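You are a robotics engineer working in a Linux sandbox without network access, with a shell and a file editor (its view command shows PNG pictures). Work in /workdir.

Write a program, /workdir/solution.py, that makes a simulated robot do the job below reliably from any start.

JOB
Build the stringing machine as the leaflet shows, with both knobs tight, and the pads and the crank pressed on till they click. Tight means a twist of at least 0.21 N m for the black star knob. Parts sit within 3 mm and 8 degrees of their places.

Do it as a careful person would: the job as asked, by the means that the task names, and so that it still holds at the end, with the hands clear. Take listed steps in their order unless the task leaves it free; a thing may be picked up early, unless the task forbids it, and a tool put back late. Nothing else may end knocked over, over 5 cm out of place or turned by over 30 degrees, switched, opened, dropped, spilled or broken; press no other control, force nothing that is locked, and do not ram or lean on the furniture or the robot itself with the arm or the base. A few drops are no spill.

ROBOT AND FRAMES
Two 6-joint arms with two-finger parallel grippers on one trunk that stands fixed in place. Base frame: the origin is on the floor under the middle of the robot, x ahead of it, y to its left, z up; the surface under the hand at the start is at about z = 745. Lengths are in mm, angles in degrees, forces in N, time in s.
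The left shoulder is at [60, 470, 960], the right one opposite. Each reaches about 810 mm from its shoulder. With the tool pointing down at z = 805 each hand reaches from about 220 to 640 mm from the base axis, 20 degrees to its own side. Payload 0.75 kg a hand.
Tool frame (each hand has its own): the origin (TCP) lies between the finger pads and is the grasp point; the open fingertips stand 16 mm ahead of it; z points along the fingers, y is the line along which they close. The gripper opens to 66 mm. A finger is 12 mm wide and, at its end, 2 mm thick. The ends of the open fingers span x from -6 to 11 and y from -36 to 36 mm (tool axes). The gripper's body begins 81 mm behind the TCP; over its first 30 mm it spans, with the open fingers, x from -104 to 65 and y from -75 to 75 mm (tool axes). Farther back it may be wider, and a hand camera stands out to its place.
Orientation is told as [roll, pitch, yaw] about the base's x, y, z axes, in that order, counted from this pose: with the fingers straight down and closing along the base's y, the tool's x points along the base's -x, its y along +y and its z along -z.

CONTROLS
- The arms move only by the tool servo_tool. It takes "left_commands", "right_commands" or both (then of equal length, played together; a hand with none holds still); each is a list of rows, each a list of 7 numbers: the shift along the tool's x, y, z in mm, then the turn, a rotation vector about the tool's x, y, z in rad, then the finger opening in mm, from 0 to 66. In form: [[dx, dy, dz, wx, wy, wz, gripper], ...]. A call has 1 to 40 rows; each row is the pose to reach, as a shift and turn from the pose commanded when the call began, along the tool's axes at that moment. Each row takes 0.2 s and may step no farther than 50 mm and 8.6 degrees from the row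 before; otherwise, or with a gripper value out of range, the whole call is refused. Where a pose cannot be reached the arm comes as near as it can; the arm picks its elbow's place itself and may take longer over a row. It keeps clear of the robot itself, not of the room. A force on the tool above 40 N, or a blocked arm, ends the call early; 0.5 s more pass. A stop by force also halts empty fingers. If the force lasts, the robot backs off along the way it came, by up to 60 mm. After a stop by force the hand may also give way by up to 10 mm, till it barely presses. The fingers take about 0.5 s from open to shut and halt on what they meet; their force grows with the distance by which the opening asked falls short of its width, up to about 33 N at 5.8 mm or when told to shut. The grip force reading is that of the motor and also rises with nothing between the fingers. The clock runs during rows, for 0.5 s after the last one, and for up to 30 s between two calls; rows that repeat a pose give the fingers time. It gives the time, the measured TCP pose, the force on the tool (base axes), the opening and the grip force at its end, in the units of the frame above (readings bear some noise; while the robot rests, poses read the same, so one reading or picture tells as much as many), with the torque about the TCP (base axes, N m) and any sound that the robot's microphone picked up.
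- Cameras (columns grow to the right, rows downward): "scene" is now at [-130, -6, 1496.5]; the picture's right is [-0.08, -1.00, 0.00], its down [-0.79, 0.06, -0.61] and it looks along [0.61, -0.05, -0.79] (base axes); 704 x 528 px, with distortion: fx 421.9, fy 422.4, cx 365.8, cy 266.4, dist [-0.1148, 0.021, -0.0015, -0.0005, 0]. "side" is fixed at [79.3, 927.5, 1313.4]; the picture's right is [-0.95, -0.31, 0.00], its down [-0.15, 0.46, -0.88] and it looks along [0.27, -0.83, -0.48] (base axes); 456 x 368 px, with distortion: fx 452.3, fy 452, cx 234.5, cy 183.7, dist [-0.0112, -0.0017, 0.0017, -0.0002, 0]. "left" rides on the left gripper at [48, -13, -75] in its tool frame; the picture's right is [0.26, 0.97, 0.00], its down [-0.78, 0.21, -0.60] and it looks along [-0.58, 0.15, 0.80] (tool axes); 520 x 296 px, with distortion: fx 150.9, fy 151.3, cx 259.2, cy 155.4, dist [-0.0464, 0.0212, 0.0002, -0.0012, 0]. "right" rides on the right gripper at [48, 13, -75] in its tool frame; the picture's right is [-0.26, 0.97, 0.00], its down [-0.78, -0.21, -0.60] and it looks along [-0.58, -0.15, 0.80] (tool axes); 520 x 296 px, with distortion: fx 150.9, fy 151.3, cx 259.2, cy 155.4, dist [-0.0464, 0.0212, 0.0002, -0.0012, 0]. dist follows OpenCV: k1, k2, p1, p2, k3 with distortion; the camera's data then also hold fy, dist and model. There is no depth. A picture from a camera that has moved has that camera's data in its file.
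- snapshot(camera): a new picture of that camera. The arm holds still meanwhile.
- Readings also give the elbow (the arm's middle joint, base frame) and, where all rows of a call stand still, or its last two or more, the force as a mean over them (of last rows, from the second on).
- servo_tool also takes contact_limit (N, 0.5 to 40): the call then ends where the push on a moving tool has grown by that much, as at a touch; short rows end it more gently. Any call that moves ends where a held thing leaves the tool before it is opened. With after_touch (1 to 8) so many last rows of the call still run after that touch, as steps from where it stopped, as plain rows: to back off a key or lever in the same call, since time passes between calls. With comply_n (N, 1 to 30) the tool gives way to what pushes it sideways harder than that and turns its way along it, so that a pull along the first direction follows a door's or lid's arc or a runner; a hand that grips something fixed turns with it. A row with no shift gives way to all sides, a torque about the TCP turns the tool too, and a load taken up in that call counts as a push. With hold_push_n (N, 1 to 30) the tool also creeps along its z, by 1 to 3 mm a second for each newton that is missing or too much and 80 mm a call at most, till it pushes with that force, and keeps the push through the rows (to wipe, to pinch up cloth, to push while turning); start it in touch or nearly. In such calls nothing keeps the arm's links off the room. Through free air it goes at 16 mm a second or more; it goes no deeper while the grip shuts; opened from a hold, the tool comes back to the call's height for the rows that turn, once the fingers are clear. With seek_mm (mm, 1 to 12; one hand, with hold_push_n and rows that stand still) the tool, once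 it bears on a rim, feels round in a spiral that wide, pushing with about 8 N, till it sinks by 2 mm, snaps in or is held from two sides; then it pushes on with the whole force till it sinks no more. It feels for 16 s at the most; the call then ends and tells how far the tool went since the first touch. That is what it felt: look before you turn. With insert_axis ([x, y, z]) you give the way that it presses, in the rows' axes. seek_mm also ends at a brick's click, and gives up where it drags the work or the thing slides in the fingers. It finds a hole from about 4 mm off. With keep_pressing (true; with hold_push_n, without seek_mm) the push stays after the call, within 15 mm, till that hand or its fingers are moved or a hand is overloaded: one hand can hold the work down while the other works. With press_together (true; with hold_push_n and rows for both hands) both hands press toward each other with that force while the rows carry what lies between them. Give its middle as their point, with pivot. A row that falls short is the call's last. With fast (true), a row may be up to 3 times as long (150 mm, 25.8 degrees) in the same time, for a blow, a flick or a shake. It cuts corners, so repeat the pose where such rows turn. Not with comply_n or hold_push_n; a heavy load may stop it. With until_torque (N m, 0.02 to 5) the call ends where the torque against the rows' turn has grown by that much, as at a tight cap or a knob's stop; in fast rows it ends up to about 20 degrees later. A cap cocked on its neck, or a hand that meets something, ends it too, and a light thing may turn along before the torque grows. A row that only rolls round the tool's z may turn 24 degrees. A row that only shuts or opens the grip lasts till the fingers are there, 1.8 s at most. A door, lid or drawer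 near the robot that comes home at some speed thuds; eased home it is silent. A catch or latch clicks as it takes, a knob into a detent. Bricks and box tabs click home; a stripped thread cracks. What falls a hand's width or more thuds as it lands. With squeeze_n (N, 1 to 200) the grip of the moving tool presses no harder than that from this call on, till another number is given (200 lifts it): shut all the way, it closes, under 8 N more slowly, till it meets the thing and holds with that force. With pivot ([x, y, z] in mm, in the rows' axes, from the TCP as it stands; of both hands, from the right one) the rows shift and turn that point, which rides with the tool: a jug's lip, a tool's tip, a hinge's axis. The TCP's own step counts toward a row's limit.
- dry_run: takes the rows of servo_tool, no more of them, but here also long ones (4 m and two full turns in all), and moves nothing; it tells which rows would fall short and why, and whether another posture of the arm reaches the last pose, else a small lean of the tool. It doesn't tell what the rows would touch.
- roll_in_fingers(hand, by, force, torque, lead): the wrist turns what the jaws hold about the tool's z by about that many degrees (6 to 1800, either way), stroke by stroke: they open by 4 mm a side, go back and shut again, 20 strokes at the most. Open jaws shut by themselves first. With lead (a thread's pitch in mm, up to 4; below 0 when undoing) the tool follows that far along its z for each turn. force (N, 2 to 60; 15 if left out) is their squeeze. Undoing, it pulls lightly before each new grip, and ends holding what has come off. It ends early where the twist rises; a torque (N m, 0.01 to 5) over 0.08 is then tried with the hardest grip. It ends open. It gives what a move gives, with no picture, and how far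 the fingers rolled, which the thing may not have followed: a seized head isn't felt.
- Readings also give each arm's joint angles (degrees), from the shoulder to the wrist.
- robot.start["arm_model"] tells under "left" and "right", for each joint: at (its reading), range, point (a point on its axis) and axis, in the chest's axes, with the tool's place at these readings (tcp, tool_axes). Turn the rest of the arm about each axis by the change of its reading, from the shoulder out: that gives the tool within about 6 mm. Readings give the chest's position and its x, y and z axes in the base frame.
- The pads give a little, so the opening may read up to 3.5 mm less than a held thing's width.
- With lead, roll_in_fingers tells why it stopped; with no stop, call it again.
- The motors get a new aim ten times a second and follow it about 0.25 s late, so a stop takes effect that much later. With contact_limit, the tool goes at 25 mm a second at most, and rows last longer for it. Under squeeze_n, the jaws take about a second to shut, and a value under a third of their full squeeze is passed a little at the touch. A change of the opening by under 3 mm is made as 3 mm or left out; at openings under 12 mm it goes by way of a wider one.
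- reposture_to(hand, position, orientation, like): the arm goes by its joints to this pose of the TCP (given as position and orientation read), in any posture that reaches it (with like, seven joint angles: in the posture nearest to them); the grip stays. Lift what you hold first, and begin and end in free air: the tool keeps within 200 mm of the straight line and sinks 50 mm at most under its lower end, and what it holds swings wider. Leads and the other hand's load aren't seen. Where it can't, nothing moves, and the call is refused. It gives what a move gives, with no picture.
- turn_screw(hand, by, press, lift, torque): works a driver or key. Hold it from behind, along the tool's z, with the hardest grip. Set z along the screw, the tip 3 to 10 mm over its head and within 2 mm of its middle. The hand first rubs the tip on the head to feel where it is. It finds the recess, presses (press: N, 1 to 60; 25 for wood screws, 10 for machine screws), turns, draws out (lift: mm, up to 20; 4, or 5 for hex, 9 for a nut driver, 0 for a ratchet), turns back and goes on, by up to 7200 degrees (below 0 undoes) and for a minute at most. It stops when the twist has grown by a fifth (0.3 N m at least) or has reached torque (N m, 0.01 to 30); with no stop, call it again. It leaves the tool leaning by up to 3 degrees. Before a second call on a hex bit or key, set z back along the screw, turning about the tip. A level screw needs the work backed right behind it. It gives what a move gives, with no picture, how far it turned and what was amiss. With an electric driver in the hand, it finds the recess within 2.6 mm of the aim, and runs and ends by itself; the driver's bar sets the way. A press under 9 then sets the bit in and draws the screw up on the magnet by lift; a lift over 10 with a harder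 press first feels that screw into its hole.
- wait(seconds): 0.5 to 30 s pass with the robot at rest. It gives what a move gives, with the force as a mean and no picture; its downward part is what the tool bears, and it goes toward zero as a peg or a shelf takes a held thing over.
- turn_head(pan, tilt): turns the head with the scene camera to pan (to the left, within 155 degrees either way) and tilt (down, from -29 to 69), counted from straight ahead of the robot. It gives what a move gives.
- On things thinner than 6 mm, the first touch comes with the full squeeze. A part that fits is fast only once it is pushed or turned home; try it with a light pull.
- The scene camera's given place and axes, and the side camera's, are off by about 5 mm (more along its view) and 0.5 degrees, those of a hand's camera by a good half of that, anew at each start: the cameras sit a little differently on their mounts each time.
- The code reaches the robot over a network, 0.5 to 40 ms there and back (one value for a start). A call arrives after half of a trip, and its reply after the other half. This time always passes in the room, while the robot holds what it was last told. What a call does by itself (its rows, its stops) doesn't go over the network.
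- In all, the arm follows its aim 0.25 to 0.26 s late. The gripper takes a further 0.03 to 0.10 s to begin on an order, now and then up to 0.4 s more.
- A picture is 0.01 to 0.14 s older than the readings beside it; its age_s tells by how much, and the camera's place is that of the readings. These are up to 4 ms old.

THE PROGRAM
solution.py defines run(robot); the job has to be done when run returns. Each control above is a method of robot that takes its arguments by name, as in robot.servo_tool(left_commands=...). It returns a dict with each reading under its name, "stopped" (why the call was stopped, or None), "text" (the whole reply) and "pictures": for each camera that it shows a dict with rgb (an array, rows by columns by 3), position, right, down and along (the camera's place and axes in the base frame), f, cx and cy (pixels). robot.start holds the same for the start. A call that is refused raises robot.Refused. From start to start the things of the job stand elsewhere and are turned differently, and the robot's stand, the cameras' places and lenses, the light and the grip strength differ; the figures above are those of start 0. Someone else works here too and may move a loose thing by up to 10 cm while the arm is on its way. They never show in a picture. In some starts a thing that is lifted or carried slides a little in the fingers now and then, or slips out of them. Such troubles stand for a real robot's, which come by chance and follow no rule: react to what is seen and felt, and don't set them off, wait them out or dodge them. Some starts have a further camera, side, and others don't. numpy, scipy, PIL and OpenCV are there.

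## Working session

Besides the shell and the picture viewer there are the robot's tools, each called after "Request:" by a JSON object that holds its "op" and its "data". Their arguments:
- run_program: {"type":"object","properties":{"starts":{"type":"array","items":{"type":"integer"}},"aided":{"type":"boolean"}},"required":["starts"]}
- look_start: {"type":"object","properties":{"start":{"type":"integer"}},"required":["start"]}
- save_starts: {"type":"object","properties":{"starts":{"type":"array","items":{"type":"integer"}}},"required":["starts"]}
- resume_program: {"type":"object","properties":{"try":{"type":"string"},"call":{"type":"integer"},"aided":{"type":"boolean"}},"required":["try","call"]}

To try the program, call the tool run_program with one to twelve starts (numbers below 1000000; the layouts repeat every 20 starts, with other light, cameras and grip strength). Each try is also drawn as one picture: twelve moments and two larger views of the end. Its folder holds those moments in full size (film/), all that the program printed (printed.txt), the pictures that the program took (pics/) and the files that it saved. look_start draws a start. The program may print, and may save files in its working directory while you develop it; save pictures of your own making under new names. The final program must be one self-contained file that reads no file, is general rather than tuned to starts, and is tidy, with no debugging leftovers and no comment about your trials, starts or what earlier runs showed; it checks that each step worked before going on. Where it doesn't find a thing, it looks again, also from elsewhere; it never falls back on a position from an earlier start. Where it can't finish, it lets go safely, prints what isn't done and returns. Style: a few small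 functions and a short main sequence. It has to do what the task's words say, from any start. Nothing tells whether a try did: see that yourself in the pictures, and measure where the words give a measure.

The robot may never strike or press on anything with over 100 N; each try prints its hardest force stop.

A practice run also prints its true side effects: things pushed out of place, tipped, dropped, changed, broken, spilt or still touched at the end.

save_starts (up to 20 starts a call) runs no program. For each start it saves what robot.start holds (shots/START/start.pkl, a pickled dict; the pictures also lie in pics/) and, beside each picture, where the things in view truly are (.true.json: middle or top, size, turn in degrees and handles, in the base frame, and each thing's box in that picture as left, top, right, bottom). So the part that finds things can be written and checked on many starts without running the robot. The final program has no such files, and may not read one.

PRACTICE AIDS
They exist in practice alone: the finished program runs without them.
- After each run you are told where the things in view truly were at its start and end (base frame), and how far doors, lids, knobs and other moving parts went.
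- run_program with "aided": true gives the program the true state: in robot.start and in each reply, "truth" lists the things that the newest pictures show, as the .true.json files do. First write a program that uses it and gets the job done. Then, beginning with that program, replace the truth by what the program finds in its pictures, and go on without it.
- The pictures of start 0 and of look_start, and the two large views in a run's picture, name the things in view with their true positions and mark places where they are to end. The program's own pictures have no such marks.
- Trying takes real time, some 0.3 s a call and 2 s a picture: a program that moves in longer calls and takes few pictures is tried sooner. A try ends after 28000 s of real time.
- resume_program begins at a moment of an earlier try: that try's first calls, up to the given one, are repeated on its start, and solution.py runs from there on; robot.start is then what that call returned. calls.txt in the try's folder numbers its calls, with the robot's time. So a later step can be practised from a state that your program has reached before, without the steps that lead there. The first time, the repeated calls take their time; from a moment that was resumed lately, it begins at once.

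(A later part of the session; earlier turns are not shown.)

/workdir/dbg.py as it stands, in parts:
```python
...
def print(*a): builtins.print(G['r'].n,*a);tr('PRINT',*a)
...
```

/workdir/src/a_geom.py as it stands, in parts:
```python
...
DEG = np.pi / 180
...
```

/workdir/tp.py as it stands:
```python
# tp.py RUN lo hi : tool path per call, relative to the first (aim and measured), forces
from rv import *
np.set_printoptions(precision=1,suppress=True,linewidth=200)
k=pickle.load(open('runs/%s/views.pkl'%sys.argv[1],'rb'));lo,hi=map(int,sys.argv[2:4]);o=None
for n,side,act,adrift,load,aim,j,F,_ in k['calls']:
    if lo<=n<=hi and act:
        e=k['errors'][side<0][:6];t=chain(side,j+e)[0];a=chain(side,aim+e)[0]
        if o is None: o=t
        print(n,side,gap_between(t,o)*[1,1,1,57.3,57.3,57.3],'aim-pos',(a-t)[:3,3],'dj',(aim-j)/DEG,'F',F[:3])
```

Request:
{"op": "run_program", "data": {"starts": [44,52,53,54,55,56,57,58,59], "aided": true}}

```text
start 44: the program ran to its end; ended at 323 s after 103 calls; force stops 0; side effects: none; picture: runs/036_start44/film.png
truly, at the start (base frame, mm): white bearing ring middle [370.0, 141.0, 757.0], turned -6.0 degrees; turntable bar middle [442.0, -166.0, 786.0], turned 75.0 degrees; yellow lock pin middle [500.0, 289.0, 775.0], turned 88.0 degrees; black tower middle [569.0, 318.0, 776.0], turned 107.0 degrees; support fork middle [656.0, 195.0, 765.0], turned 178.0 degrees; black tower middle [523.0, -568.0, 776.0], turned 86.0 degrees; support fork middle [683.0, -527.0, 765.0], turned -120.0 degrees; toothed wheel middle [427.0, -423.0, 759.0], turned 86.0 degrees; green string drum middle [522.0, -428.0, 771.0], turned 86.0 degrees; black star knob middle [458.0, 220.0, 765.0], turned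 0.0 degrees; red side pad middle [383.0, 302.0, 764.0], turned 16.0 degrees; red side pad middle [415.0, 220.0, 764.0], turned 57.0 degrees; black star knob middle [484.0, -507.0, 765.0], turned 27.0 degrees; red side pad middle [387.0, -513.0, 764.0], turned -89.0 degrees; red side pad middle [391.0, -473.0, 764.0], turned -14.0 degrees; winding crank middle [440.0, -590.0, 762.0], turned 101.0 degrees
truly, at the end (base frame, mm): white bearing ring middle [586.0, -75.0, 785.0], turned -79.0 degrees; turntable bar middle [442.0, -166.0, 786.0], turned 75.0 degrees; yellow lock pin middle [500.0, 289.0, 775.0], turned 88.0 degrees; black tower middle [569.0, 318.0, 776.0], turned 107.0 degrees; support fork middle [656.0, 195.0, 765.0], turned 178.0 degrees; black tower middle [523.0, -568.0, 776.0], turned 86.0 degrees; support fork middle [683.0, -527.0, 765.0], turned -120.0 degrees; toothed wheel middle [427.0, -423.0, 759.0], turned 86.0 degrees; green string drum middle [522.0, -428.0, 771.0], turned 86.0 degrees; black star knob middle [458.0, 220.0, 765.0], turned 0.0 degrees; red side pad middle [383.0, 302.0, 764.0], turned 16.0 degrees; red side pad middle [415.0, 220.0, 764.0], turned 57.0 degrees; black star knob middle [484.0, -507.0, 765.0], turned 27.0 degrees; red side pad middle [387.0, -513.0, 764.0], turned -89.0 degrees; red side pad middle [391.0, -473.0, 764.0], turned -14.0 degrees; winding crank middle [440.0, -590.0, 762.0], turned 101.0 degrees
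101 trying again: no bar could be taken
101 trying again: no bar could be taken
101 trying again: no bar could be taken
101 trying again: no bar could be taken
101 trying again: no bar could be taken
101 trying again: no bar could be taken
101 trying again: no bar could be taken
101 trying again: no bar could be taken
101 trying again: no bar could be taken
101 trying again: no bar could be taken
103 not done: bar, pin, tower, tower, fork, fork, knob, knob, pad, pad, pad, pad, wheel, drum, crank
calls 103 robot 323 s real 185 s MB 453

start 52: the program ran to its end; ended at 3137 s after 1214 calls; force stops 15, the hardest at 40 N; side effects: none; picture: runs/036_start52/film.png
truly, at the start (base frame, mm): white bearing ring middle [402.0, 203.0, 760.0], turned -149.0 degrees; turntable bar middle [314.0, -144.0, 786.0], turned -85.0 degrees; yellow lock pin middle [487.0, 234.0, 775.0], turned 81.0 degrees; black tower middle [398.0, 395.0, 772.0], turned -83.0 degrees; support fork middle [648.0, 294.0, 761.0], turned 61.0 degrees; black tower middle [446.0, -513.0, 776.0], turned 90.0 degrees; support fork middle [598.0, -522.0, 765.0], turned -25.0 degrees; toothed wheel middle [341.0, -374.0, 759.0], turned 90.0 degrees; green string drum middle [436.0, -374.0, 771.0], turned 90.0 degrees; black star knob middle [288.0, 192.0, 765.0], turned -78.0 degrees; red side pad middle [325.0, 252.0, 764.0], turned 121.0 degrees; red side pad middle [300.0, 344.0, 764.0], turned -127.0 degrees; black star knob middle [466.0, -447.0, 765.0], turned 60.0 degrees; red side pad middle [302.0, -566.0, 755.0], turned -140.0 degrees; red side pad middle [390.0, -323.0, 755.0], turned -82.0 degrees; winding crank middle [328.0, -468.0, 764.0], turned 35.0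 degrees
truly, at the end (base frame, mm): white bearing ring middle [487.0, -25.0, 785.0], turned -11.0 degrees; turntable bar middle [486.0, -25.0, 832.0], turned 90.0 degrees; yellow lock pin middle [486.0, -85.0, 804.0], turned 105.0 degrees; black tower middle [487.0, 125.0, 827.0], turned -180.0 degrees; support fork middle [487.0, 117.0, 861.0], turned -90.0 degrees; black tower middle [487.0, -174.0, 827.0], turned 0.0 degrees; support fork middle [487.0, -166.0, 861.0], turned 90.0 degrees; toothed wheel middle [486.0, -262.0, 829.0], turned 104.0 degrees; green string drum middle [486.0, -261.0, 851.0], turned 103.0 degrees; black star knob middle [486.0, 125.0, 871.0], turned -56.0 degrees; red side pad middle [417.0, 84.0, 870.0], turned -121.0 degrees; red side pad middle [557.0, 83.0, 870.0], turned 6.0 degrees; black star knob middle [486.0, -175.0, 871.0], turned 63.0 degrees; red side pad middle [417.0, -132.0, 870.0], turned 1.0 degrees; red side pad middle [557.0, -133.0, 870.0], turned 44.0 degrees; winding crank middle [486.0, -286.0, 889.0], turned -90.0 degrees
281 trying again: the bar doesn't go down
282 trying again: the right arm was stopped on its way
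284 trying again: the right arm was stopped on its way
286 trying again: the right arm was stopped on its way
288 trying again: the right arm was stopped on its way
522 trying again: the fingers didn't get down to the fork
1214 the stringing machine is built
calls 1214 robot 3137 s real 1888 s MB 456

start 53: the program ran to its end; ended at 3697 s after 1377 calls; force stops 0; side effects: none; picture: runs/036_start53/film.png
truly, at the start (base frame, mm): white bearing ring middle [302.0, 381.0, 759.0], turned 6.0 degrees; turntable bar middle [239.0, -32.0, 786.0], turned 100.0 degrees; yellow lock pin middle [378.0, 340.0, 775.0], turned -11.0 degrees; black tower middle [207.0, 206.0, 772.0], turned 173.0 degrees; support fork middle [558.0, 262.0, 765.0], turned 110.0 degrees; black tower middle [394.0, -451.0, 776.0], turned 56.0 degrees; support fork middle [560.0, -502.0, 765.0], turned -99.0 degrees; toothed wheel middle [279.0, -381.0, 759.0], turned -54.0 degrees; green string drum middle [386.0, -374.0, 771.0], turned 90.0 degrees; black star knob middle [421.0, 286.0, 765.0], turned 64.0 degrees; red side pad middle [260.0, 255.0, 764.0], turned -45.0 degrees; red side pad middle [340.0, 315.0, 764.0], turned 10.0 degrees; black star knob middle [473.0, -387.0, 765.0], turned 161.0 degrees; red side pad middle [230.0, -561.0, 755.0], turned 148.0 degrees; red side pad middle [430.0, -313.0, 758.0], turned -90.0 degrees; winding crank middle [324.0, -479.0, 774.0], turned -90.0 degrees
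truly, at the end (base frame, mm): white bearing ring middle [437.0, -25.0, 785.0], turned -130.0 degrees; turntable bar middle [437.0, -24.0, 832.0], turned 90.0 degrees; yellow lock pin middle [436.0, -85.0, 804.0], turned -1.0 degrees; black tower middle [437.0, 125.0, 827.0], turned -90.0 degrees; support fork middle [437.0, 117.0, 861.0], turned -89.0 degrees; black tower middle [437.0, -174.0, 827.0], turned 1.0 degrees; support fork middle [437.0, -165.0, 861.0], turned 90.0 degrees; toothed wheel middle [435.0, -262.0, 829.0], turned -49.0 degrees; green string drum middle [436.0, -262.0, 851.0], turned 102.0 degrees; black star knob middle [437.0, 126.0, 871.0], turned 64.0 degrees; red side pad middle [368.0, 83.0, 870.0], turned 82.0 degrees; red side pad middle [508.0, 84.0, 870.0], turned 151.0 degrees; black star knob middle [436.0, -174.0, 871.0], turned -179.0 degrees; red side pad middle [367.0, -132.0, 870.0], turned 29.0 degrees; red side pad middle [507.0, -132.0, 870.0], turned -14.0 degrees; winding crank middle [436.0, -287.0, 889.0], turned -89.0 degrees
201 trying again: the fingers didn't get down to the tower
234 trying again: the fingers didn't get down to the tower
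267 trying again: the fingers didn't get down to the tower
299 trying again: the fingers didn't get down to the tower
331 trying again: the fingers didn't get down to the tower
364 trying again: the fingers didn't get down to the tower
396 trying again: the fingers didn't get down to the tower
428 trying again: the fingers didn't get down to the tower
460 trying again: the fingers didn't get down to the tower
527 trying again: the tower slipped out of the right hand
558 trying again: the tower is no longer where it was
1377 the stringing machine is built
calls 1377 robot 3697 s real 2143 s MB 426

start 54: the program ran to its end; ended at 2889 s after 1117 calls; force stops 0; side effects: none; picture: runs/036_start54/film.png
truly, at the start (base frame, mm): white bearing ring middle [469.0, 192.0, 760.0], turned 158.0 degrees; turntable bar middle [338.0, -109.0, 786.0], turned 100.0 degrees; yellow lock pin middle [396.0, 316.0, 775.0], turned -127.0 degrees; black tower middle [292.0, 325.0, 776.0], turned 90.0 degrees; support fork middle [626.0, 330.0, 764.0], turned -66.0 degrees; black tower middle [460.0, -561.0, 776.0], turned 33.0 degrees; support fork middle [601.0, -483.0, 765.0], turned -85.0 degrees; toothed wheel middle [333.0, -422.0, 759.0], turned 91.0 degrees; green string drum middle [428.0, -419.0, 771.0], turned 91.0 degrees; black star knob middle [465.0, 313.0, 765.0], turned -138.0 degrees; red side pad middle [407.0, 251.0, 764.0], turned -141.0 degrees; red side pad middle [302.0, 186.0, 764.0], turned 128.0 degrees; black star knob middle [449.0, -504.0, 765.0], turned -174.0 degrees; red side pad middle [394.0, -616.0, 755.0], turned -16.0 degrees; red side pad middle [279.0, -575.0, 764.0], turned 119.0 degrees; winding crank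 middle [337.0, -503.0, 764.0], turned -106.0 degrees
truly, at the end (base frame, mm): white bearing ring middle [487.0, -75.0, 785.0], turned 85.0 degrees; turntable bar middle [487.0, -74.0, 832.0], turned -90.0 degrees; yellow lock pin middle [487.0, -135.0, 804.0], turned -28.0 degrees; black tower middle [488.0, 75.0, 827.0], turned 180.0 degrees; support fork middle [488.0, 66.0, 861.0], turned -91.0 degrees; black tower middle [486.0, -224.0, 827.0], turned 89.0 degrees; support fork middle [486.0, -215.0, 861.0], turned 89.0 degrees; toothed wheel middle [487.0, -313.0, 829.0], turned 120.0 degrees; green string drum middle [486.0, -312.0, 851.0], turned 98.0 degrees; black star knob middle [488.0, 76.0, 871.0], turned -174.0 degrees; red side pad middle [557.0, 32.0, 870.0], turned 84.0 degrees; red side pad middle [417.0, 34.0, 870.0], turned -169.0 degrees; black star knob middle [486.0, -224.0, 871.0], turned -176.0 degrees; red side pad middle [417.0, -181.0, 870.0], turned -19.0 degrees; red side pad middle [557.0, -183.0, 870.0], turned -94.0 degrees; winding crank middle [486.0, -337.0, 889.0], turned -90.0 degrees
1117 the stringing machine is built
calls 1117 robot 2889 s real 1890 s MB 459

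start 55: the program ran to its end; ended at 3214 s after 1296 calls; force stops 0; side effects: none; picture: runs/036_start55/film.png
truly, at the start (base frame, mm): white bearing ring middle [479.0, 376.0, 760.0], turned 138.0 degrees; turntable bar middle [330.0, 30.0, 786.0], turned -92.0 degrees; yellow lock pin middle [382.0, 450.0, 775.0], turned -72.0 degrees; black tower middle [447.0, 488.0, 776.0], turned 46.0 degrees; support fork middle [652.0, 408.0, 764.0], turned 91.0 degrees; black tower middle [469.0, -302.0, 776.0], turned -84.0 degrees; support fork middle [611.0, -250.0, 765.0], turned 66.0 degrees; toothed wheel middle [365.0, -236.0, 759.0], turned 90.0 degrees; green string drum middle [460.0, -236.0, 771.0], turned 90.0 degrees; black star knob middle [327.0, 452.0, 765.0], turned 154.0 degrees; red side pad middle [400.0, 400.0, 764.0], turned 0.0 degrees; red side pad middle [275.0, 520.0, 754.0], turned 94.0 degrees; black star knob middle [536.0, -373.0, 765.0], turned 14.0 degrees; red side pad middle [285.0, -370.0, 754.0], turned 84.0 degrees; red side pad middle [288.0, -268.0, 754.0], turned -86.0 degrees; winding crank middle [416.0, -373.0, 764.0], turned 70.0 degrees
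truly, at the end (base frame, mm): white bearing ring middle [487.0, 125.0, 785.0], turned 113.0 degrees; turntable bar middle [487.0, 125.0, 832.0], turned -90.0 degrees; yellow lock pin middle [486.0, 65.0, 804.0], turned 159.0 degrees; black tower middle [488.0, 275.0, 827.0], turned -1.0 degrees; support fork middle [488.0, 267.0, 861.0], turned -90.0 degrees; black tower middle [485.0, -25.0, 827.0], turned 180.0 degrees; support fork middle [485.0, -16.0, 861.0], turned 93.0 degrees; toothed wheel middle [486.0, -111.0, 829.0], turned -27.0 degrees; green string drum middle [486.0, -112.0, 851.0], turned -14.0 degrees; black star knob middle [488.0, 275.0, 871.0], turned 125.0 degrees; red side pad middle [418.0, 234.0, 870.0], turned -60.0 degrees; red side pad middle [558.0, 233.0, 870.0], turned 75.0 degrees; black star knob middle [486.0, -25.0, 871.0], turned 4.0 degrees; red side pad middle [414.0, 14.0, 870.0], turned 78.0 degrees; red side pad middle [554.0, 21.0, 870.0], turned 93.0 degrees; winding crank middle [486.0, -136.0, 889.0], turned -90.0 degrees
443 trying again: the fingers closed to 0 mm on the knob
1182 trying again: the crank slipped out of the right hand
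1296 the stringing machine is built
calls 1296 robot 3214 s real 2104 s MB 457

start 56: the program ran to its end; ended at 1911 s after 650 calls; force stops 0; side effects: none; picture: runs/036_start56/film.png
truly, at the start (base frame, mm): white bearing ring middle [358.0, 191.0, 760.0], turned 46.0 degrees; turntable bar middle [246.0, -67.0, 786.0], turned -94.0 degrees; yellow lock pin middle [238.0, 234.0, 775.0], turned -86.0 degrees; black tower middle [247.0, 289.0, 776.0], turned 20.0 degrees; support fork middle [524.0, 262.0, 765.0], turned 118.0 degrees; black tower middle [417.0, -509.0, 776.0], turned 88.0 degrees; support fork middle [557.0, -522.0, 765.0], turned -50.0 degrees; toothed wheel middle [316.0, -367.0, 759.0], turned 88.0 degrees; green string drum middle [411.0, -370.0, 771.0], turned 88.0 degrees; black star knob middle [367.0, 265.0, 765.0], turned -112.0 degrees; red side pad middle [472.0, 404.0, 755.0], turned -111.0 degrees; red side pad middle [335.0, 334.0, 764.0], turned -75.0 degrees; black star knob middle [414.0, -441.0, 765.0], turned 88.0 degrees; red side pad middle [353.0, -311.0, 754.0], turned 178.0 degrees; red side pad middle [261.0, -564.0, 754.0], turned -7.0 degrees; winding crank middle [330.0, -485.0, 764.0], turned 84.0 degrees
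truly, at the end (base frame, mm): white bearing ring middle [436.0, -25.0, 785.0], turned -114.0 degrees; turntable bar middle [436.0, -24.0, 832.0], turned -92.0 degrees; yellow lock pin middle [435.0, -85.0, 804.0], turned 104.0 degrees; black tower middle [442.0, 125.0, 827.0], turned 178.0 degrees; support fork middle [441.0, 116.0, 861.0], turned -92.0 degrees; black tower middle [432.0, -174.0, 827.0], turned 88.0 degrees; support fork middle [432.0, -165.0, 861.0], turned 88.0 degrees; toothed wheel middle [316.0, -367.0, 759.0], turned 88.0 degrees; green string drum middle [411.0, -370.0, 771.0], turned 88.0 degrees; black star knob middle [441.0, 126.0, 871.0], turned -178.0 degrees; red side pad middle [472.0, 404.0, 755.0], turned -111.0 degrees; red side pad middle [335.0, 334.0, 764.0], turned -75.0 degrees; black star knob middle [432.0, -174.0, 871.0], turned 59.0 degrees; red side pad middle [353.0, -311.0, 754.0], turned 178.0 degrees; red side pad middle [261.0, -564.0, 754.0], turned -7.0 degrees; winding crank middle [330.0, -485.0, 764.0], turned 84.0 degrees
112 trying again: the fingers didn't get down to the bar
211 trying again: the tower is no longer where it was
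580 trying again: it found no way there; nothing moved
586 trying again: it found no way there; nothing moved
593 trying again: it found no way there; nothing moved
599 trying again: it found no way there; nothing moved
605 trying again: it found no way there; nothing moved
612 trying again: it found no way there; nothing moved
618 trying again: it found no way there; nothing moved
624 trying again: it found no way there; nothing moved
631 trying again: it found no way there; nothing moved
638 trying again: it found no way there; nothing moved
640 not done: pad, pad, pad, pad, wheel, drum, crank
calls 640 robot 1911 s real 1188 s MB 437

start 57: the program ran to its end; ended at 956 s after 508 calls; force stops 22, the hardest at 40 N; side effects: none; picture: runs/036_start57/film.png
truly, at the start (base frame, mm): white bearing ring middle [474.0, 244.0, 760.0], turned 74.0 degrees; turntable bar middle [327.0, -81.0, 786.0], turned -83.0 degrees; yellow lock pin middle [403.0, 275.0, 775.0], turned 178.0 degrees; black tower middle [418.0, 447.0, 772.0], turned 73.0 degrees; support fork middle [646.0, 380.0, 761.0], turned -119.0 degrees; black tower middle [453.0, -487.0, 776.0], turned 87.0 degrees; support fork middle [611.0, -453.0, 765.0], turned 65.0 degrees; toothed wheel middle [341.0, -347.0, 759.0], turned 12.0 degrees; green string drum middle [445.0, -342.0, 771.0], turned 83.0 degrees; black star knob middle [299.0, 284.0, 765.0], turned -173.0 degrees; red side pad middle [324.0, 434.0, 755.0], turned 23.0 degrees; red side pad middle [272.0, 434.0, 754.0], turned -139.0 degrees; black star knob middle [470.0, -415.0, 765.0], turned 14.0 degrees; red side pad middle [353.0, -525.0, 754.0], turned -175.0 degrees; red side pad middle [261.0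, -340.0, 754.0], turned 89.0 degrees; winding crank middle [371.0, -439.0, 774.0], turned -97.0 degrees
truly, at the end (base frame, mm): white bearing ring middle [486.0, 25.0, 785.0], turned 13.0 degrees; turntable bar middle [326.0, -80.0, 786.0], turned -84.0 degrees; yellow lock pin middle [403.0, 275.0, 775.0], turned 178.0 degrees; black tower middle [418.0, 447.0, 772.0], turned 73.0 degrees; support fork middle [646.0, 380.0, 761.0], turned -119.0 degrees; black tower middle [453.0, -487.0, 776.0], turned 87.0 degrees; support fork middle [611.0, -453.0, 765.0], turned 65.0 degrees; toothed wheel middle [341.0, -347.0, 759.0], turned 12.0 degrees; green string drum middle [445.0, -342.0, 771.0], turned 83.0 degrees; black star knob middle [299.0, 284.0, 765.0], turned -173.0 degrees; red side pad middle [324.0, 434.0, 755.0], turned 23.0 degrees; red side pad middle [272.0, 434.0, 754.0], turned -139.0 degrees; black star knob middle [470.0, -415.0, 765.0], turned 14.0 degrees; red side pad middle [353.0, -525.0, 754.0], turned -175.0 degrees; red side pad middle [261.0, -340.0, 754.0], turned 89.0 degrees; winding crank middle [371.0, -439.0, 774.0], turned -97.0 degrees
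296 trying again: the bar doesn't go on
298 trying again: the left arm was stopped on its way
300 trying again: the left arm was stopped on its way
302 trying again: the left arm was stopped on its way
459 trying again: the left arm was stopped on its way
461 trying again: the left arm was stopped on its way
463 trying again: the left arm was stopped on its way
465 trying again: the left arm was stopped on its way
467 trying again: the left arm was stopped on its way
497 trying again: the left arm was stopped on its way
508 not done: bar, pin, tower, tower, fork, fork, knob, knob, pad, pad, pad, pad, wheel, drum, crank
calls 508 robot 956 s real 523 s MB 456

start 58: the program ran to its end; ended at 870 s after 436 calls; force stops 17, the hardest at 40 N; side effects: none; picture: runs/036_start58/film.png
truly, at the start (base frame, mm): white bearing ring middle [463.0, 257.0, 760.0], turned 92.0 degrees; turntable bar middle [347.0, -5.0, 786.0], turned 78.0 degrees; yellow lock pin middle [487.0, 315.0, 775.0], turned -158.0 degrees; black tower middle [290.0, 237.0, 773.0], turned -43.0 degrees; support fork middle [661.0, 390.0, 761.0], turned -137.0 degrees; black tower middle [440.0, -474.0, 776.0], turned 169.0 degrees; support fork middle [541.0, -445.0, 765.0], turned -9.0 degrees; toothed wheel middle [338.0, -365.0, 759.0], turned 174.0 degrees; green string drum middle [414.0, -348.0, 771.0], turned 96.0 degrees; black star knob middle [475.0, 376.0, 765.0], turned -21.0 degrees; red side pad middle [402.0, 369.0, 764.0], turned -73.0 degrees; red side pad middle [365.0, 297.0, 764.0], turned 160.0 degrees; black star knob middle [430.0, -398.0, 765.0], turned 177.0 degrees; red side pad middle [305.0, -502.0, 764.0], turned 96.0 degrees; red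 side pad middle [273.0, -295.0, 755.0], turned -26.0 degrees; winding crank middle [364.0, -459.0, 774.0], turned -84.0 degrees
truly, at the end (base frame, mm): white bearing ring middle [486.0, 24.0, 785.0], turned 28.0 degrees; turntable bar middle [350.0, -6.0, 786.0], turned 78.0 degrees; yellow lock pin middle [487.0, 315.0, 775.0], turned -158.0 degrees; black tower middle [290.0, 237.0, 773.0], turned -43.0 degrees; support fork middle [661.0, 390.0, 761.0], turned -137.0 degrees; black tower middle [440.0, -474.0, 776.0], turned 169.0 degrees; support fork middle [541.0, -445.0, 765.0], turned -9.0 degrees; toothed wheel middle [338.0, -365.0, 759.0], turned 174.0 degrees; green string drum middle [414.0, -348.0, 771.0], turned 96.0 degrees; black star knob middle [475.0, 376.0, 765.0], turned -21.0 degrees; red side pad middle [402.0, 368.0, 764.0], turned -73.0 degrees; red side pad middle [365.0, 297.0, 764.0], turned 160.0 degrees; black star knob middle [430.0, -398.0, 765.0], turned 177.0 degrees; red side pad middle [305.0, -502.0, 764.0], turned 96.0 degrees; red side pad middle [273.0, -295.0, 755.0], turned -26.0 degrees; winding crank middle [364.0, -459.0, 774.0], turned -84.0 degrees
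76 trying again: the ring slipped out of the left hand
187 trying again: the left arm was stopped on its way
189 trying again: the left arm was stopped on its way
191 trying again: the left arm was stopped on its way
193 trying again: the left arm was stopped on its way
259 trying again: the left arm was stopped on its way
261 trying again: the left arm was stopped on its way
263 trying again: the left arm was stopped on its way
265 trying again: the left arm was stopped on its way
416 trying again: the left arm was stopped on its way
418 trying again: the left arm was stopped on its way
420 trying again: the left arm was stopped on its way
422 trying again: the left arm was stopped on its way
436 not done: bar, pin, tower, tower, fork, fork, knob, knob, pad, pad, pad, pad, wheel, drum, crank
calls 436 robot 870 s real 458 s MB 461

start 59: the program ran to its end; ended at 2944 s after 1129 calls; force stops 0; side effects: none; picture: runs/036_start59/film.png
truly, at the start (base frame, mm): white bearing ring middle [378.0, 214.0, 760.0], turned 141.0 degrees; turntable bar middle [247.0, -133.0, 786.0], turned -92.0 degrees; yellow lock pin middle [257.0, 353.0, 775.0], turned 169.0 degrees; black tower middle [409.0, 352.0, 776.0], turned 93.0 degrees; support fork middle [532.0, 358.0, 765.0], turned 39.0 degrees; black tower middle [477.0, -496.0, 776.0], turned 99.0 degrees; support fork middle [552.0, -385.0, 765.0], turned 69.0 degrees; toothed wheel middle [291.0, -374.0, 759.0], turned 90.0 degrees; green string drum middle [386.0, -374.0, 771.0], turned 90.0 degrees; black star knob middle [266.0, 185.0, 765.0], turned 135.0 degrees; red side pad middle [219.0, 308.0, 754.0], turned 89.0 degrees; red side pad middle [308.0, 246.0, 764.0], turned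 45.0 degrees; black star knob middle [398.0, -526.0, 765.0], turned -119.0 degrees; red side pad middle [295.0, -566.0, 755.0], turned 75.0 degrees; red side pad middle [259.0, -429.0, 764.0], turned -108.0 degrees; winding crank middle [361.0, -463.0, 764.0], turned -62.0 degrees
truly, at the end (base frame, mm): white bearing ring middle [437.0, -24.0, 785.0], turned -77.0 degrees; turntable bar middle [437.0, -24.0, 832.0], turned 90.0 degrees; yellow lock pin middle [437.0, -84.0, 804.0], turned -59.0 degrees; black tower middle [438.0, 126.0, 827.0], turned 89.0 degrees; support fork middle [438.0, 117.0, 861.0], turned -91.0 degrees; black tower middle [436.0, -174.0, 827.0], turned -1.0 degrees; support fork middle [436.0, -165.0, 861.0], turned 89.0 degrees; toothed wheel middle [436.0, -261.0, 829.0], turned 91.0 degrees; green string drum middle [436.0, -262.0, 851.0], turned 105.0 degrees; black star knob middle [438.0, 126.0, 871.0], turned -117.0 degrees; red side pad middle [508.0, 83.0, 870.0], turned -132.0 degrees; red side pad middle [368.0, 84.0, 870.0], turned -92.0 degrees; black star knob middle [436.0, -174.0, 871.0], turned -178.0 degrees; red side pad middle [366.0, -131.0, 870.0], turned 37.0 degrees; red side pad middle [506.0, -133.0, 870.0], turned 168.0 degrees; winding crank middle [436.0, -286.0, 889.0], turned -90.0 degrees
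841 trying again: the pad doesn't go on
1129 the stringing machine is built
calls 1129 robot 2944 s real 1944 s MB 430
```

```bash
cd /workdir; for s in 57 58 52; do echo "## $s"; awk '/===== bar/{f=1} /===== pin/{f=0} f' runs/036_start$s/trace.txt | cut -c1-170 | head -32; done
```

```text
## 57
106/292 ===== bar
113/309    > stop 8 (left hand): the force on the tool passed its limit at 40 N (the readings are from after the stop); 
113/309 take bar left True merit 0.75 lean 20 open 66 gap 47.9 [328.6 -82.7 786. ]
125/330   peck moved [ 0.2 -0.1 -0.3]/2 T[-6.7 -2.   0.7] y-89 t3 bar 0.0 lean 17 set [-0.3  0.3] end [1.1 0.2] lv 24 -0.0
130/336    > stop 3 (left hand): the force on the tool passed its limit at 40 N (the readings are from after the stop); 
136/346   peck moved [ 0.2 -0.1 -0.4]/2 T[-5.7 -1.  -0.2] y-90 t2 bar 0.0 lean 18 set [0.1 0.3] end [ 1.6 -1.5] lv 24 2.3
145/358    > stop 4 (left hand): the force on the tool passed its limit at 40 N (the readings are from after the stop); 
150/365   settle failed [-2.7 -0.2 -4.3  0.3  0.4 -0.1]
150/365   peck moved [0.1 0.7 0.1]/1 T[-5.6 -1.5 -0.8] y-90 t1 bar 0.0 lean 19 set [-2.7 -0.2] end [-2.7 -0.2] lv 26 None
161/380   peck moved [0.5 0.9 0.6]/1 T[-6.6 -0.8 -0.5] y-90 t2 bar 0.0 lean 19 set [ 0.  -0.2] end [ 1.3 -0.6] lv 27 -0.2
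171/394   peck moved [ 0.2 -0.1 -0.4]/2 T[-6.3 -1.5 -0.3] y-90 t2 bar 0.0 lean 18 set [-0.   0.2] end [ 1.7 -0.6] lv 26 -0.7
175/398    > stop 1 (left hand): the force on the tool passed its limit at 40 N (the readings are from after the stop); 
183/411   peck moved [ 0.4 -0.9 -1.1]/3 T[-6.7 -1.6  0.3] y-90 t1 bar 0.0 lean 17 set [-0.3 -0. ] end [ 1.2 -1.7] lv 25 0.8
191/422   peck moved [0.2 0.7 0.2]/1 T[-5.7 -1.5 -0.7] y-90 t1 bar 0.0 lean 19 set [0.2 0.4] end [0.5 0.4] lv 27 4.6
196/428    > stop 3 (left hand): the force on the tool passed its limit at 40 N (the readings are from after the stop); 
204/440   settle failed [-2.  -2.5 -0.4 -0.3 -0.1 -0.1]
204/440   peck moved [ 0.3  0.4 -7.5]/1 T[-6.5 -2.2  0.2] y-90 t3 bar 0.0 lean 20 set [-2.  -2.5] end [-2.  -2.5] lv 24 None
217/458   peck moved [ 0.3  0.2 -7.6]/1 T[-6.5 -1.5  0.6] y-90 t1 bar 0.0 lean 20 set [-0.   0.3] end [ 0.  -0.6] lv 24 -0.9
228/474   peck moved [ 0.4  0.  -7.8]/1 T[-6.3 -1.1  0.9] y-90 t1 bar 0.0 lean 20 set [-0.3 -0.2] end [ 1.2 -2.4] lv 24 1.7
241/493   peck moved [ 0.3 -0.3 -8.3]/1 T[-5.9 -1.   0.7] y-90 t1 bar 0.0 lean 20 set [-0.1 -0.2] end [-0.7 -2.1] lv 25 -2.2
250/505    > stop 3 (left hand): the force on the tool passed its limit at 40 N (the readings are from after the stop); 
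254/511   settle failed [-3.4 -0.2 -7.4  0.4  0.5 -0.4]
254/511   peck moved [ 0.1  0.  -7.9]/1 T[-6.3 -2.5 -0.2] y-90 t4 bar 0.0 lean 20 set [-3.4 -0.2] end [-3.4 -0.2] lv 26 None
262/521   peck moved [ 0.2  0.2 -7.7]/1 T[-6.  -1.9  0.1] y-90 t3 bar 0.0 lean 20 set [-0.3  0.2] end [ 0.1 -1.2] lv 26 -3.2
271/534   peck moved [ 0.2 -0.2 -8. ]/1 T[-6.6 -2.9  0.8] y-91 t4 bar 0.0 lean 20 set [0.5 0.5] end [ 0.8 -0.7] lv 26 -1.6
281/549   peck moved [ 0.  -0.2 -7.9]/1 T[-6.6 -2.9  0.1] y-90 t5 bar 0.0 lean 20 set [0.3 0.3] end [ 1.5 -1.1] lv 26 0.9
286/554    > stop 3 (left hand): the force on the tool passed its limit at 40 N (the readings are from after the stop); 
295/569   peck moved [ 0.1 -0.  -7.8]/1 T[-6.1 -2.6  0.4] y-90 t4 bar 0.0 lean 20 set [-0.   0.7] end [ 1.3 -1. ] lv 27 3.1
296/571 PRINT trying again: the bar doesn't go on
298/573    > stop 4 (left hand): the force on the tool passed its limit at 40 N (the readings are from after the stop); 
298/573 PRINT trying again: the left arm was stopped on its way
300/575    > stop 4 (left hand): the force on the tool passed its limit at 40 N (the readings are from after the stop); 
## 58
110/305 ===== bar
117/323 take bar left True merit 0.68 lean 19 open 66 gap 47.9 [336.   -7.8 785.9]
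124/338   peck moved [ 0.6  0.1 -0.5]/0 T[-3.6 -8.2 -0.1] y90 t1 bar 0.0 lean 20 set [ 0.5 -0. ] end [1.1 0.2] lv 24 1.2
134/352   peck moved [ 0.9 -0.4 -0.8]/0 T[-2.7 -8.8 -0.1] y90 t1 bar 0.0 lean 19 set [-0.2  0.6] end [ 1.3 -0.7] lv 25 -0.9
140/360   peck moved [ 0.8 -0.4 -0.9]/0 T[-3.4 -8.8  0.5] y90 t1 bar 0.0 lean 19 set [-0.1  0. ] end [ 2.1 -1.8] lv 25 2.0
152/377   peck moved [ 0.8  0.  -0.7]/0 T[-3.3 -8.7 -0.5] y90 t1 bar 0.0 lean 19 set [0.2 0.5] end [ 0.2 -0.1] lv 27 -1.7
163/392   peck moved [ 0.8 -0.1 -0.8]/0 T[-3.3 -8.7 -0.4] y90 t1 bar 0.0 lean 19 set [ 0.5 -0. ] end [ 1.7 -0.9] lv 27 1.3
168/397    > stop 2 (left hand): the force on the tool passed its limit at 40 N (the readings are from after the stop); 
176/410   peck moved [ 0.8 -0.3 -0.9]/0 T[-2.9 -8.5  0.5] y90 t1 bar 0.0 lean 19 set [-0.3 -1.1] end [-1.5 -1.6] lv 28 -2.1
185/422   peck moved [ 0.8 -0.1 -0.9]/0 T[-3.2 -8.9 -0.3] y90 t1 bar 0.0 lean 19 set [-0.8  0.2] end [ 1.7 -3.2] lv 28 -1.1
187/425    > stop 3 (left hand): the force on the tool passed its limit at 40 N (the readings are from after the stop); 
187/425 PRINT trying again: the left arm was stopped on its way
189/427    > stop 4 (left hand): the force on the tool passed its limit at 40 N (the readings are from after the stop); 
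189/427 PRINT trying again: the left arm was stopped on its way
191/430    > stop 5 (left hand): the force on the tool passed its limit at 40 N (the readings are from after the stop); 
191/430 PRINT trying again: the left arm was stopped on its way
193/432    > stop 5 (left hand): the force on the tool passed its limit at 40 N (the readings are from after the stop); 
193/432 PRINT trying again: the left arm was stopped on its way
202/447 put moved [ 0.5  0.3 -0.5]/0 T[-2.7 -5.6  0.2] y79 t1 bar 0.0 [336.   -7.8 744.9] [-0. -0.  1.]
211/478 inspect bar 0.70 True [336.9  -9.  786. ] [-0.  0.  1.] T[-4.7 -5.4 -0. ] y78 t0
223/514 take bar left True merit 0.68 lean 20 open 66 gap 47.9 [337.2  -8.7 786. ]
232/531   peck moved [ 0.7 -0.4 -0.8]/0 T[-3.2 -8.5 -0.4] y90 t0 bar 0.0 lean 19 set [-0.4  0.5] end [ 1.6 -0.2] lv 23 1.6
240/542   peck moved [ 0.8 -0.6 -1. ]/0 T[-3.  -7.5  0.6] y90 t0 bar 0.0 lean 19 set [ 0.4 -0. ] end [ 2.1 -1.3] lv 25 0.5
248/553   peck moved [ 0.8 -0.6 -1.1]/0 T[-2.8 -8.1 -0.3] y90 t1 bar 0.0 lean 19 set [0.1 0. ] end [1.8 0.5] lv 25 -0.8
257/566   peck moved [ 0.8 -0.5 -1.1]/0 T[-3.  -7.9  0.1] y90 t2 bar 0.0 lean 19 set [0.6 0.1] end [ 2.1 -1.3] lv 25 1.6
259/569    > stop 3 (left hand): the force on the tool passed its limit at 40 N (the readings are from after the stop); 
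259/569 PRINT trying again: the left arm was stopped on its way
261/571    > stop 4 (left hand): the force on the tool passed its limit at 40 N (the readings are from after the stop); 
261/571 PRINT trying again: the left arm was stopped on its way
263/573    > stop 4 (left hand): the force on the tool passed its limit at 40 N (the readings are from after the stop); 
263/573 PRINT trying again: the left arm was stopped on its way
265/575    > stop 4 (left hand): the force on the tool passed its limit at 40 N (the readings are from after the stop); 
## 52
100/308 ===== bar
106/322 take bar right True merit 0.70 lean 20 open 66 gap 47.7 [ 309.5 -135.6  786. ]
119/354   settle failed [-1.8 -2.6 -7.5 -0.4  0.6 -0.1]
119/354   peck moved [-0.8  0.1 -0.2]/1 T[ 6.  -0.9  1. ] y90 t1 bar 0.0 lean 19 set [-1.8 -2.6] end [-1.8 -2.6] lv 24 None
126/364   peck moved [-0.6  0.1  0.2]/0 T[ 6.2 -0.3  1. ] y90 t2 bar 0.0 lean 19 set [-0.4 -0. ] end [ 1.8 -0.6] lv 24 -0.8
139/383   peck moved [-0.6  0.2  0.1]/0 T[ 6.4 -0.8  0.5] y90 t1 bar 0.0 lean 19 set [-0.4 -0.5] end [0.9 1.2] lv 23 0.9
148/396   peck moved [-0.7  0.4 -0.2]/1 T[ 6.8 -0.5  1.1] y90 t1 bar 0.0 lean 19 set [-0.7  0.5] end [0.4 1.1] lv 24 -0.0
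160/413   peck moved [-0.8  0.4 -0.2]/1 T[ 6.5 -0.6  0.6] y90 t1 bar 0.0 lean 19 set [-0.1  1.1] end [-0.   1.4] lv 24 1.3
171/429   peck moved [-0.7  0.5 -0.2]/0 T[ 6.2 -1.   1. ] y90 t1 bar 0.0 lean 19 set [ 0.5 -0.4] end [1.4 0.7] lv 25 3.3
184/447   settle failed [ 2.   1.6  2.6  0.2 -0.2  0. ]
184/447   peck moved [-0.8  0.5 -0.3]/1 T[ 6.7 -0.3  1.3] y90 t1 bar 0.0 lean 19 set [2.  1.6] end [2.  1.6] lv 28 None
190/455   peck moved [-0.8  0.7 -0.4]/1 T[ 6.2 -0.7  1.1] y90 t1 bar 0.0 lean 19 set [ 0.2 -0.3] end [ 0.4 -0. ] lv 28 -4.4
191/457  lower False [ 0.8  1.2 19.   0.7 -0.1  0.1] F[ 0.1 -3.2 16.4]
200/471   peck moved [-0.1  0.1  0.9]/0 T[ 6.7  2.3 -1.2] y90 t7 bar 0.0 lean 19 set [-0.5 -0.4] end [0.4 1.2] lv 24 3.5
208/484   peck moved [-0.8 -0.9 -0.8]/6 T[ 7.7 -1.1  0.5] y90 t6 bar 0.0 lean 25 set [-0.7 -0.4] end [1.  1.3] lv 26 1.3
219/501   peck moved [-0.2  0.2  0.8]/0 T[ 6.   2.8 -0.4] y90 t1 bar 0.0 lean 19 set [-1.  -0.1] end [1.4 2.6] lv 29 -4.8
220/502  lower False [ 1.7  2.4 18.7  1.  -0.3  0.2] F[ 4.7  1.3 13. ]
224/509    > stop 12 (right hand): the force on the tool passed its limit at 40 N (the readings are from after the stop); 
225/510    > stop 3 (right hand): the force on the tool passed its limit at 40 N (the readings are from after the stop); 
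226/511    > stop 4 (right hand): the force on the tool passed its limit at 40 N (the readings are from after the stop); 
227/512    > stop 3 (right hand): the force on the tool passed its limit at 40 N (the readings are from after the stop); 
229/515    > stop 4 (right hand): the force on the tool passed its limit at 40 N (the readings are from after the stop); 
235/525   peck moved [-0.8 -0.9 -0.8]/6 T[ 7.5 -1.   0.7] y90 t6 bar 0.0 lean 25 set [-1.5  0.3] end [-1.5  0.7] lv 23 -0.2
246/541   peck moved [-0.1  0.2  0.6]/0 T[ 6.3  2.  -0.5] y90 t0 bar 0.0 lean 20 set [ 0.1 -0.1] end [1.  0.1] lv 24 -0.9
260/562   peck moved [-0.1  0.3  0.5]/1 T[ 6.5  1.5 -0.5] y90 t7 bar 0.0 lean 20 set [0.7 0.2] end [2.4 2.7] lv 24 10.4
264/567    > stop 6 (right hand): the force on the tool passed its limit at 40 N (the readings are from after the stop); 
268/572    > stop 3 (right hand): the force on the tool passed its limit at 40 N (the readings are from after the stop); 
269/574    > stop 4 (right hand): the force on the tool passed its limit at 40 N (the readings are from after the stop); 
273/580   settle failed [-3.4 -0.3 -8.6 -0.6  0.7 -0.2]
273/580   peck moved [-0.8  0.1 -1.1]/6 T[ 7.4 -1.5  1.6] y90 t6 bar 0.0 lean 25 set [-3.4 -0.3] end [-3.4 -0.3] lv 33 None
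279/588   peck moved [-0.1  0.2  0.6]/0 T[ 6.3  2.8 -0.3] y90 t2 bar 0.0 lean 20 set [ 0.3 -0.4] end [ 0.3 -0.1] lv 34 -6.6
280/590  lower False [ 0.4  0.5  8.2  0.3 -0.5 -0. ] F[-1.2 -2.   0.7]
```

```bash
cd /workdir; for s in 52 53 54 55 56 57 58 59; do echo "## $s $(grep 'gauge ring' runs/036_start$s/trace.txt | sed 's/.*T/T/' | tail -1) $(awk '/===== bar/{f=1} /===== pin/{f=0} f' runs/036_start$s/trace.txt | grep -c peck) pecks;" $(awk '/===== bar/{f=1} /===== pin/{f=0} f' runs/036_start$s/trace.txt | grep peck | head -1 | cut -c9-150); done; cat >> tp.py <<'EOF'
print('joints',j0/DEG if (j0:=[c[6] for c in k['calls'] if c[0]==hi and c[2]][0]) is not None else 0)
EOF
python3 tp.py 036_start57 112 132; python3 tp.py 036_start58 184 191
```

```text
## 52 T[ 5.9 -1.4  0.3] y-12 t0 22 pecks; peck moved [-0.8 0.1 -0.2]/1 T[ 6. -0.9 1. ] y90 t1 bar 0.0 lean 19 set [-1.8 -2.6] end [-1.8 -2.6] lv 24 None
## 53 T[-3.   2.4  0.3] y-132 t0 3 pecks; peck moved [-0.9 -0.2 -1.2]/1 T[-2.1 3.6 -0.3] y90 t0 bar 0.0 lean 9 set [-0.2 0. ] end [0.5 0.3] lv 23 0.0
## 54 T[-5.2  3.9  0.3] y85 t0 1 pecks; peck moved [ 0.8 -0. -1.3]/1 T[-5. 3.7 1. ] y-90 t0 bar 0.0 lean 10 set [-0.2 0.2] end [1.2 0.7] lv 23 -4.4
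## 55 T[3.2 1.8 0.3] y114 t0 2 pecks; peck moved [ 0.3 -0.3 -1.1]/1 T[4.3 1.3 0.2] y-90 t1 bar 0.0 lean 1 set [0.2 0.3] end [ 1.2 -0.8] lv 23 0.7
## 56 T[-4.4 -4.   0.3] y-112 t0 3 pecks; peck moved [-0.3 -0.1 -2.2]/1 T[-2.1 -2. 2. ] y-90 t1 bar 0.0 lean 9 set [ 0.5 -0. ] end [-1. 0.1] lv 22 -0.0
## 57 T[-6.8 -0.7  0.3] y13 t0 28 pecks; peck moved [ 0.2 -0.1 -0.3]/2 T[-6.7 -2. 0.7] y-89 t3 bar 0.0 lean 17 set [-0.3 0.3] end [1.1 0.2] lv 24 -0.0
## 58 T[-3.6 -6.8  0.3] y28 t0 22 pecks; peck moved [ 0.6 0.1 -0.5]/0 T[-3.6 -8.2 -0.1] y90 t1 bar 0.0 lean 20 set [ 0.5 -0. ] end [1.1 0.2] lv 24 1.2
## 59 T[1.7 2.1 0.3] y-76 t0 1 pecks; peck moved [ 0.7 -0.5 -0.8]/0 T[-0.7 1.1 -0.3] y90 t1 bar 0.0 lean 0 set [-0.7 0.2] end [2.3 0.6] lv 23 -7.5
112 1 [0. 0. 0. 0. 0. 0.] aim-pos [-0.6 -4.9  8.4] dj [ 0.2 -0.5 -0.4  0.3  0.1 -0.1] F [ 4.3 -4.   5.4]
113 1 [-4.8 10.4  2.   3.3  1.7  0. ] aim-pos [  6.6 -12.8  32.7] dj [ 0.  -2.5 -1.1  0.2 -0.2  0. ] F [ 1.5 -2.2 -0.9]
115 1 [166.  113.2  85.9   0.5   0.7  -5.7] aim-pos [  5.2 -12.6  47.8] dj [ 0.4 -3.5 -1.5  0.7 -0.3 -0.5] F [ -1.2   1.6 -12.5]
117 1 [162.3 105.5  86.4   2.    0.1  -6.6] aim-pos [ 3.1 -9.  25.5] dj [ 0.4 -1.7 -1.2  0.1 -0.4  0.1] F [-19.   18.2  -5.6]
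118 1 [161.1 103.4  81.9   2.1  -0.4  -6.6] aim-pos [ 2.4 -6.4 21.6] dj [ 0.1 -1.5 -0.7  0.8 -0.1 -0.6] F [ 3.5 -3.7 -1.6]
119 1 [161.  106.9  77.5   2.2   0.2  -6.6] aim-pos [ 2.4 -8.3 22.2] dj [ 0.2 -1.2 -1.5  0.7  0.3 -0.4] F [ 2.9 -1.9 -3.2]
120 1 [161.7 105.6  80.3   2.    0.   -6.7] aim-pos [ 2.2 -8.3 20.3] dj [ 0.2 -1.  -1.6  0.7  0.3 -0.3] F [ 3.4 -2.1 -2. ]
121 1 [162.6 105.4  80.4   2.1   0.1  -6.6] aim-pos [ 1.  -8.1 18.7] dj [ 0.3 -1.2 -0.9  0.7 -0.2 -0.5] F [ 2.4 -2.2 -2.2]
122 1 [160.9 104.4  78.3   2.3   0.2  -6.7] aim-pos [ 2.2 -7.1 19.5] dj [ 0.1 -1.3 -0.8  0.9 -0.2 -0.6] F [-4.2  4.8 -3.4]
123 1 [160.5 105.9  76.    2.6   0.6  -6.7] aim-pos [ 2.6 -8.2 21.2] dj [ 0.2 -1.5 -0.6  0.9 -0.6 -0.6] F [-6.7  6.7 -3.9]
124 1 [161.8 105.8  68.2   2.3   0.7  -6.7] aim-pos [ 1.6 -8.5 13.7] dj [ 0.4 -1.3  0.4  0.7 -1.7 -0.7] F [2.  0.4 6. ]
125 1 [161.8 105.8  68.1   2.1   0.8  -6.9] aim-pos [ 1.7 -8.6  9.7] dj [ 0.4 -1.   0.5  0.5 -2.1 -0.5] F [ 5.9 -2.9 10.3]
126 1 [158.8 107.4  76.4   2.7   1.9  -7.3] aim-pos [  8.  -10.7  51.4] dj [ 0.2 -3.5 -2.2  0.2  0.3  0.5] F [  1.8  -1.5 -13.7]
127 1 [161.1 107.3  76.7   2.8   1.4  -6.7] aim-pos [ 3.9 -9.4 46.3] dj [ 0.4 -4.  -0.5  0.2 -0.2  0.3] F [ 25.3 -21.4 -10.4]
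129 1 [159.9 108.2  67.9   2.7   1.3  -6.2] aim-pos [  5.3 -10.5  44.8] dj [ 0.3 -3.3 -1.5  0.5  0.3  0.1] F [ 24.2 -21.1 -10.5]
130 1 [159.6 108.3  68.1   2.6   1.2  -6.1] aim-pos [ 7.1 -7.5 34.9] dj [ 0.  -2.6 -1.2  0.3 -0.1  0. ] F [ 2.6 -3.3 -1.6]
131 1 [159.3 108.   64.8   2.5   0.7  -6.6] aim-pos [  4.4 -10.4  45. ] dj [ 0.3 -3.4 -1.4  0.6  0.6  0. ] F [-0.5  0.5 -6. ]
132 1 [158.3 109.6  69.3   2.7   1.3  -6.6] aim-pos [  5.7 -12.3  49.6] dj [ 0.3 -3.7 -1.6  0.6  0.1  0. ] F [ 13.3 -11.5  -6.3]
joints [ 41.6  54.9  45.8  14.5  69.7 -54.2]
184 1 [0. 0. 0. 0. 0. 0.] aim-pos [ 1.2 -6.4 16.6] dj [ 0.2 -1.4 -0.1  0.5 -0.6 -0.3] F [ 7.5 -5.2  2.5]
185 1 [ 0.7 -1.4  0.2 -0.5 -0.2 -0.1] aim-pos [ 0.6 -5.1 12.3] dj [ 0.3 -1.1  0.1  0.2 -0.7 -0.1] F [11.8 -9.8  5.9]
186 1 [-2.   0.4  7.6  0.3  1.  -0.1] aim-pos [  7.5 -11.1  51.1] dj [ 0.2 -3.9 -1.3  0.4 -0.5 -0. ] F [  1.2  -0.7 -13.9]
187 1 [-6.2  5.4  0.1  1.6  1.9  0.1] aim-pos [ 7.1 -7.3 34.7] dj [ 0.  -2.5 -1.2  0.3 -0.1  0. ] F [-2.5  1.4 -1.2]
189 1 [-14.8  12.2   2.    3.7   4.2  -0.9] aim-pos [ 6.8 -7.2 33.6] dj [ 0.  -2.5 -1.2  0.3 -0.1  0. ] F [ 5.7 -5.5  3.3]
191 1 [-25.1  18.9   4.9   5.7   6.7  -2. ] aim-pos [ 6.4 -6.9 32.5] dj [ 0.  -2.5 -1.1  0.3 -0.   0. ] F [ 2.7 -2.3 -2.3]
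joints [ 42.   54.1  45.9  14.4  76.8 -56.6]
```

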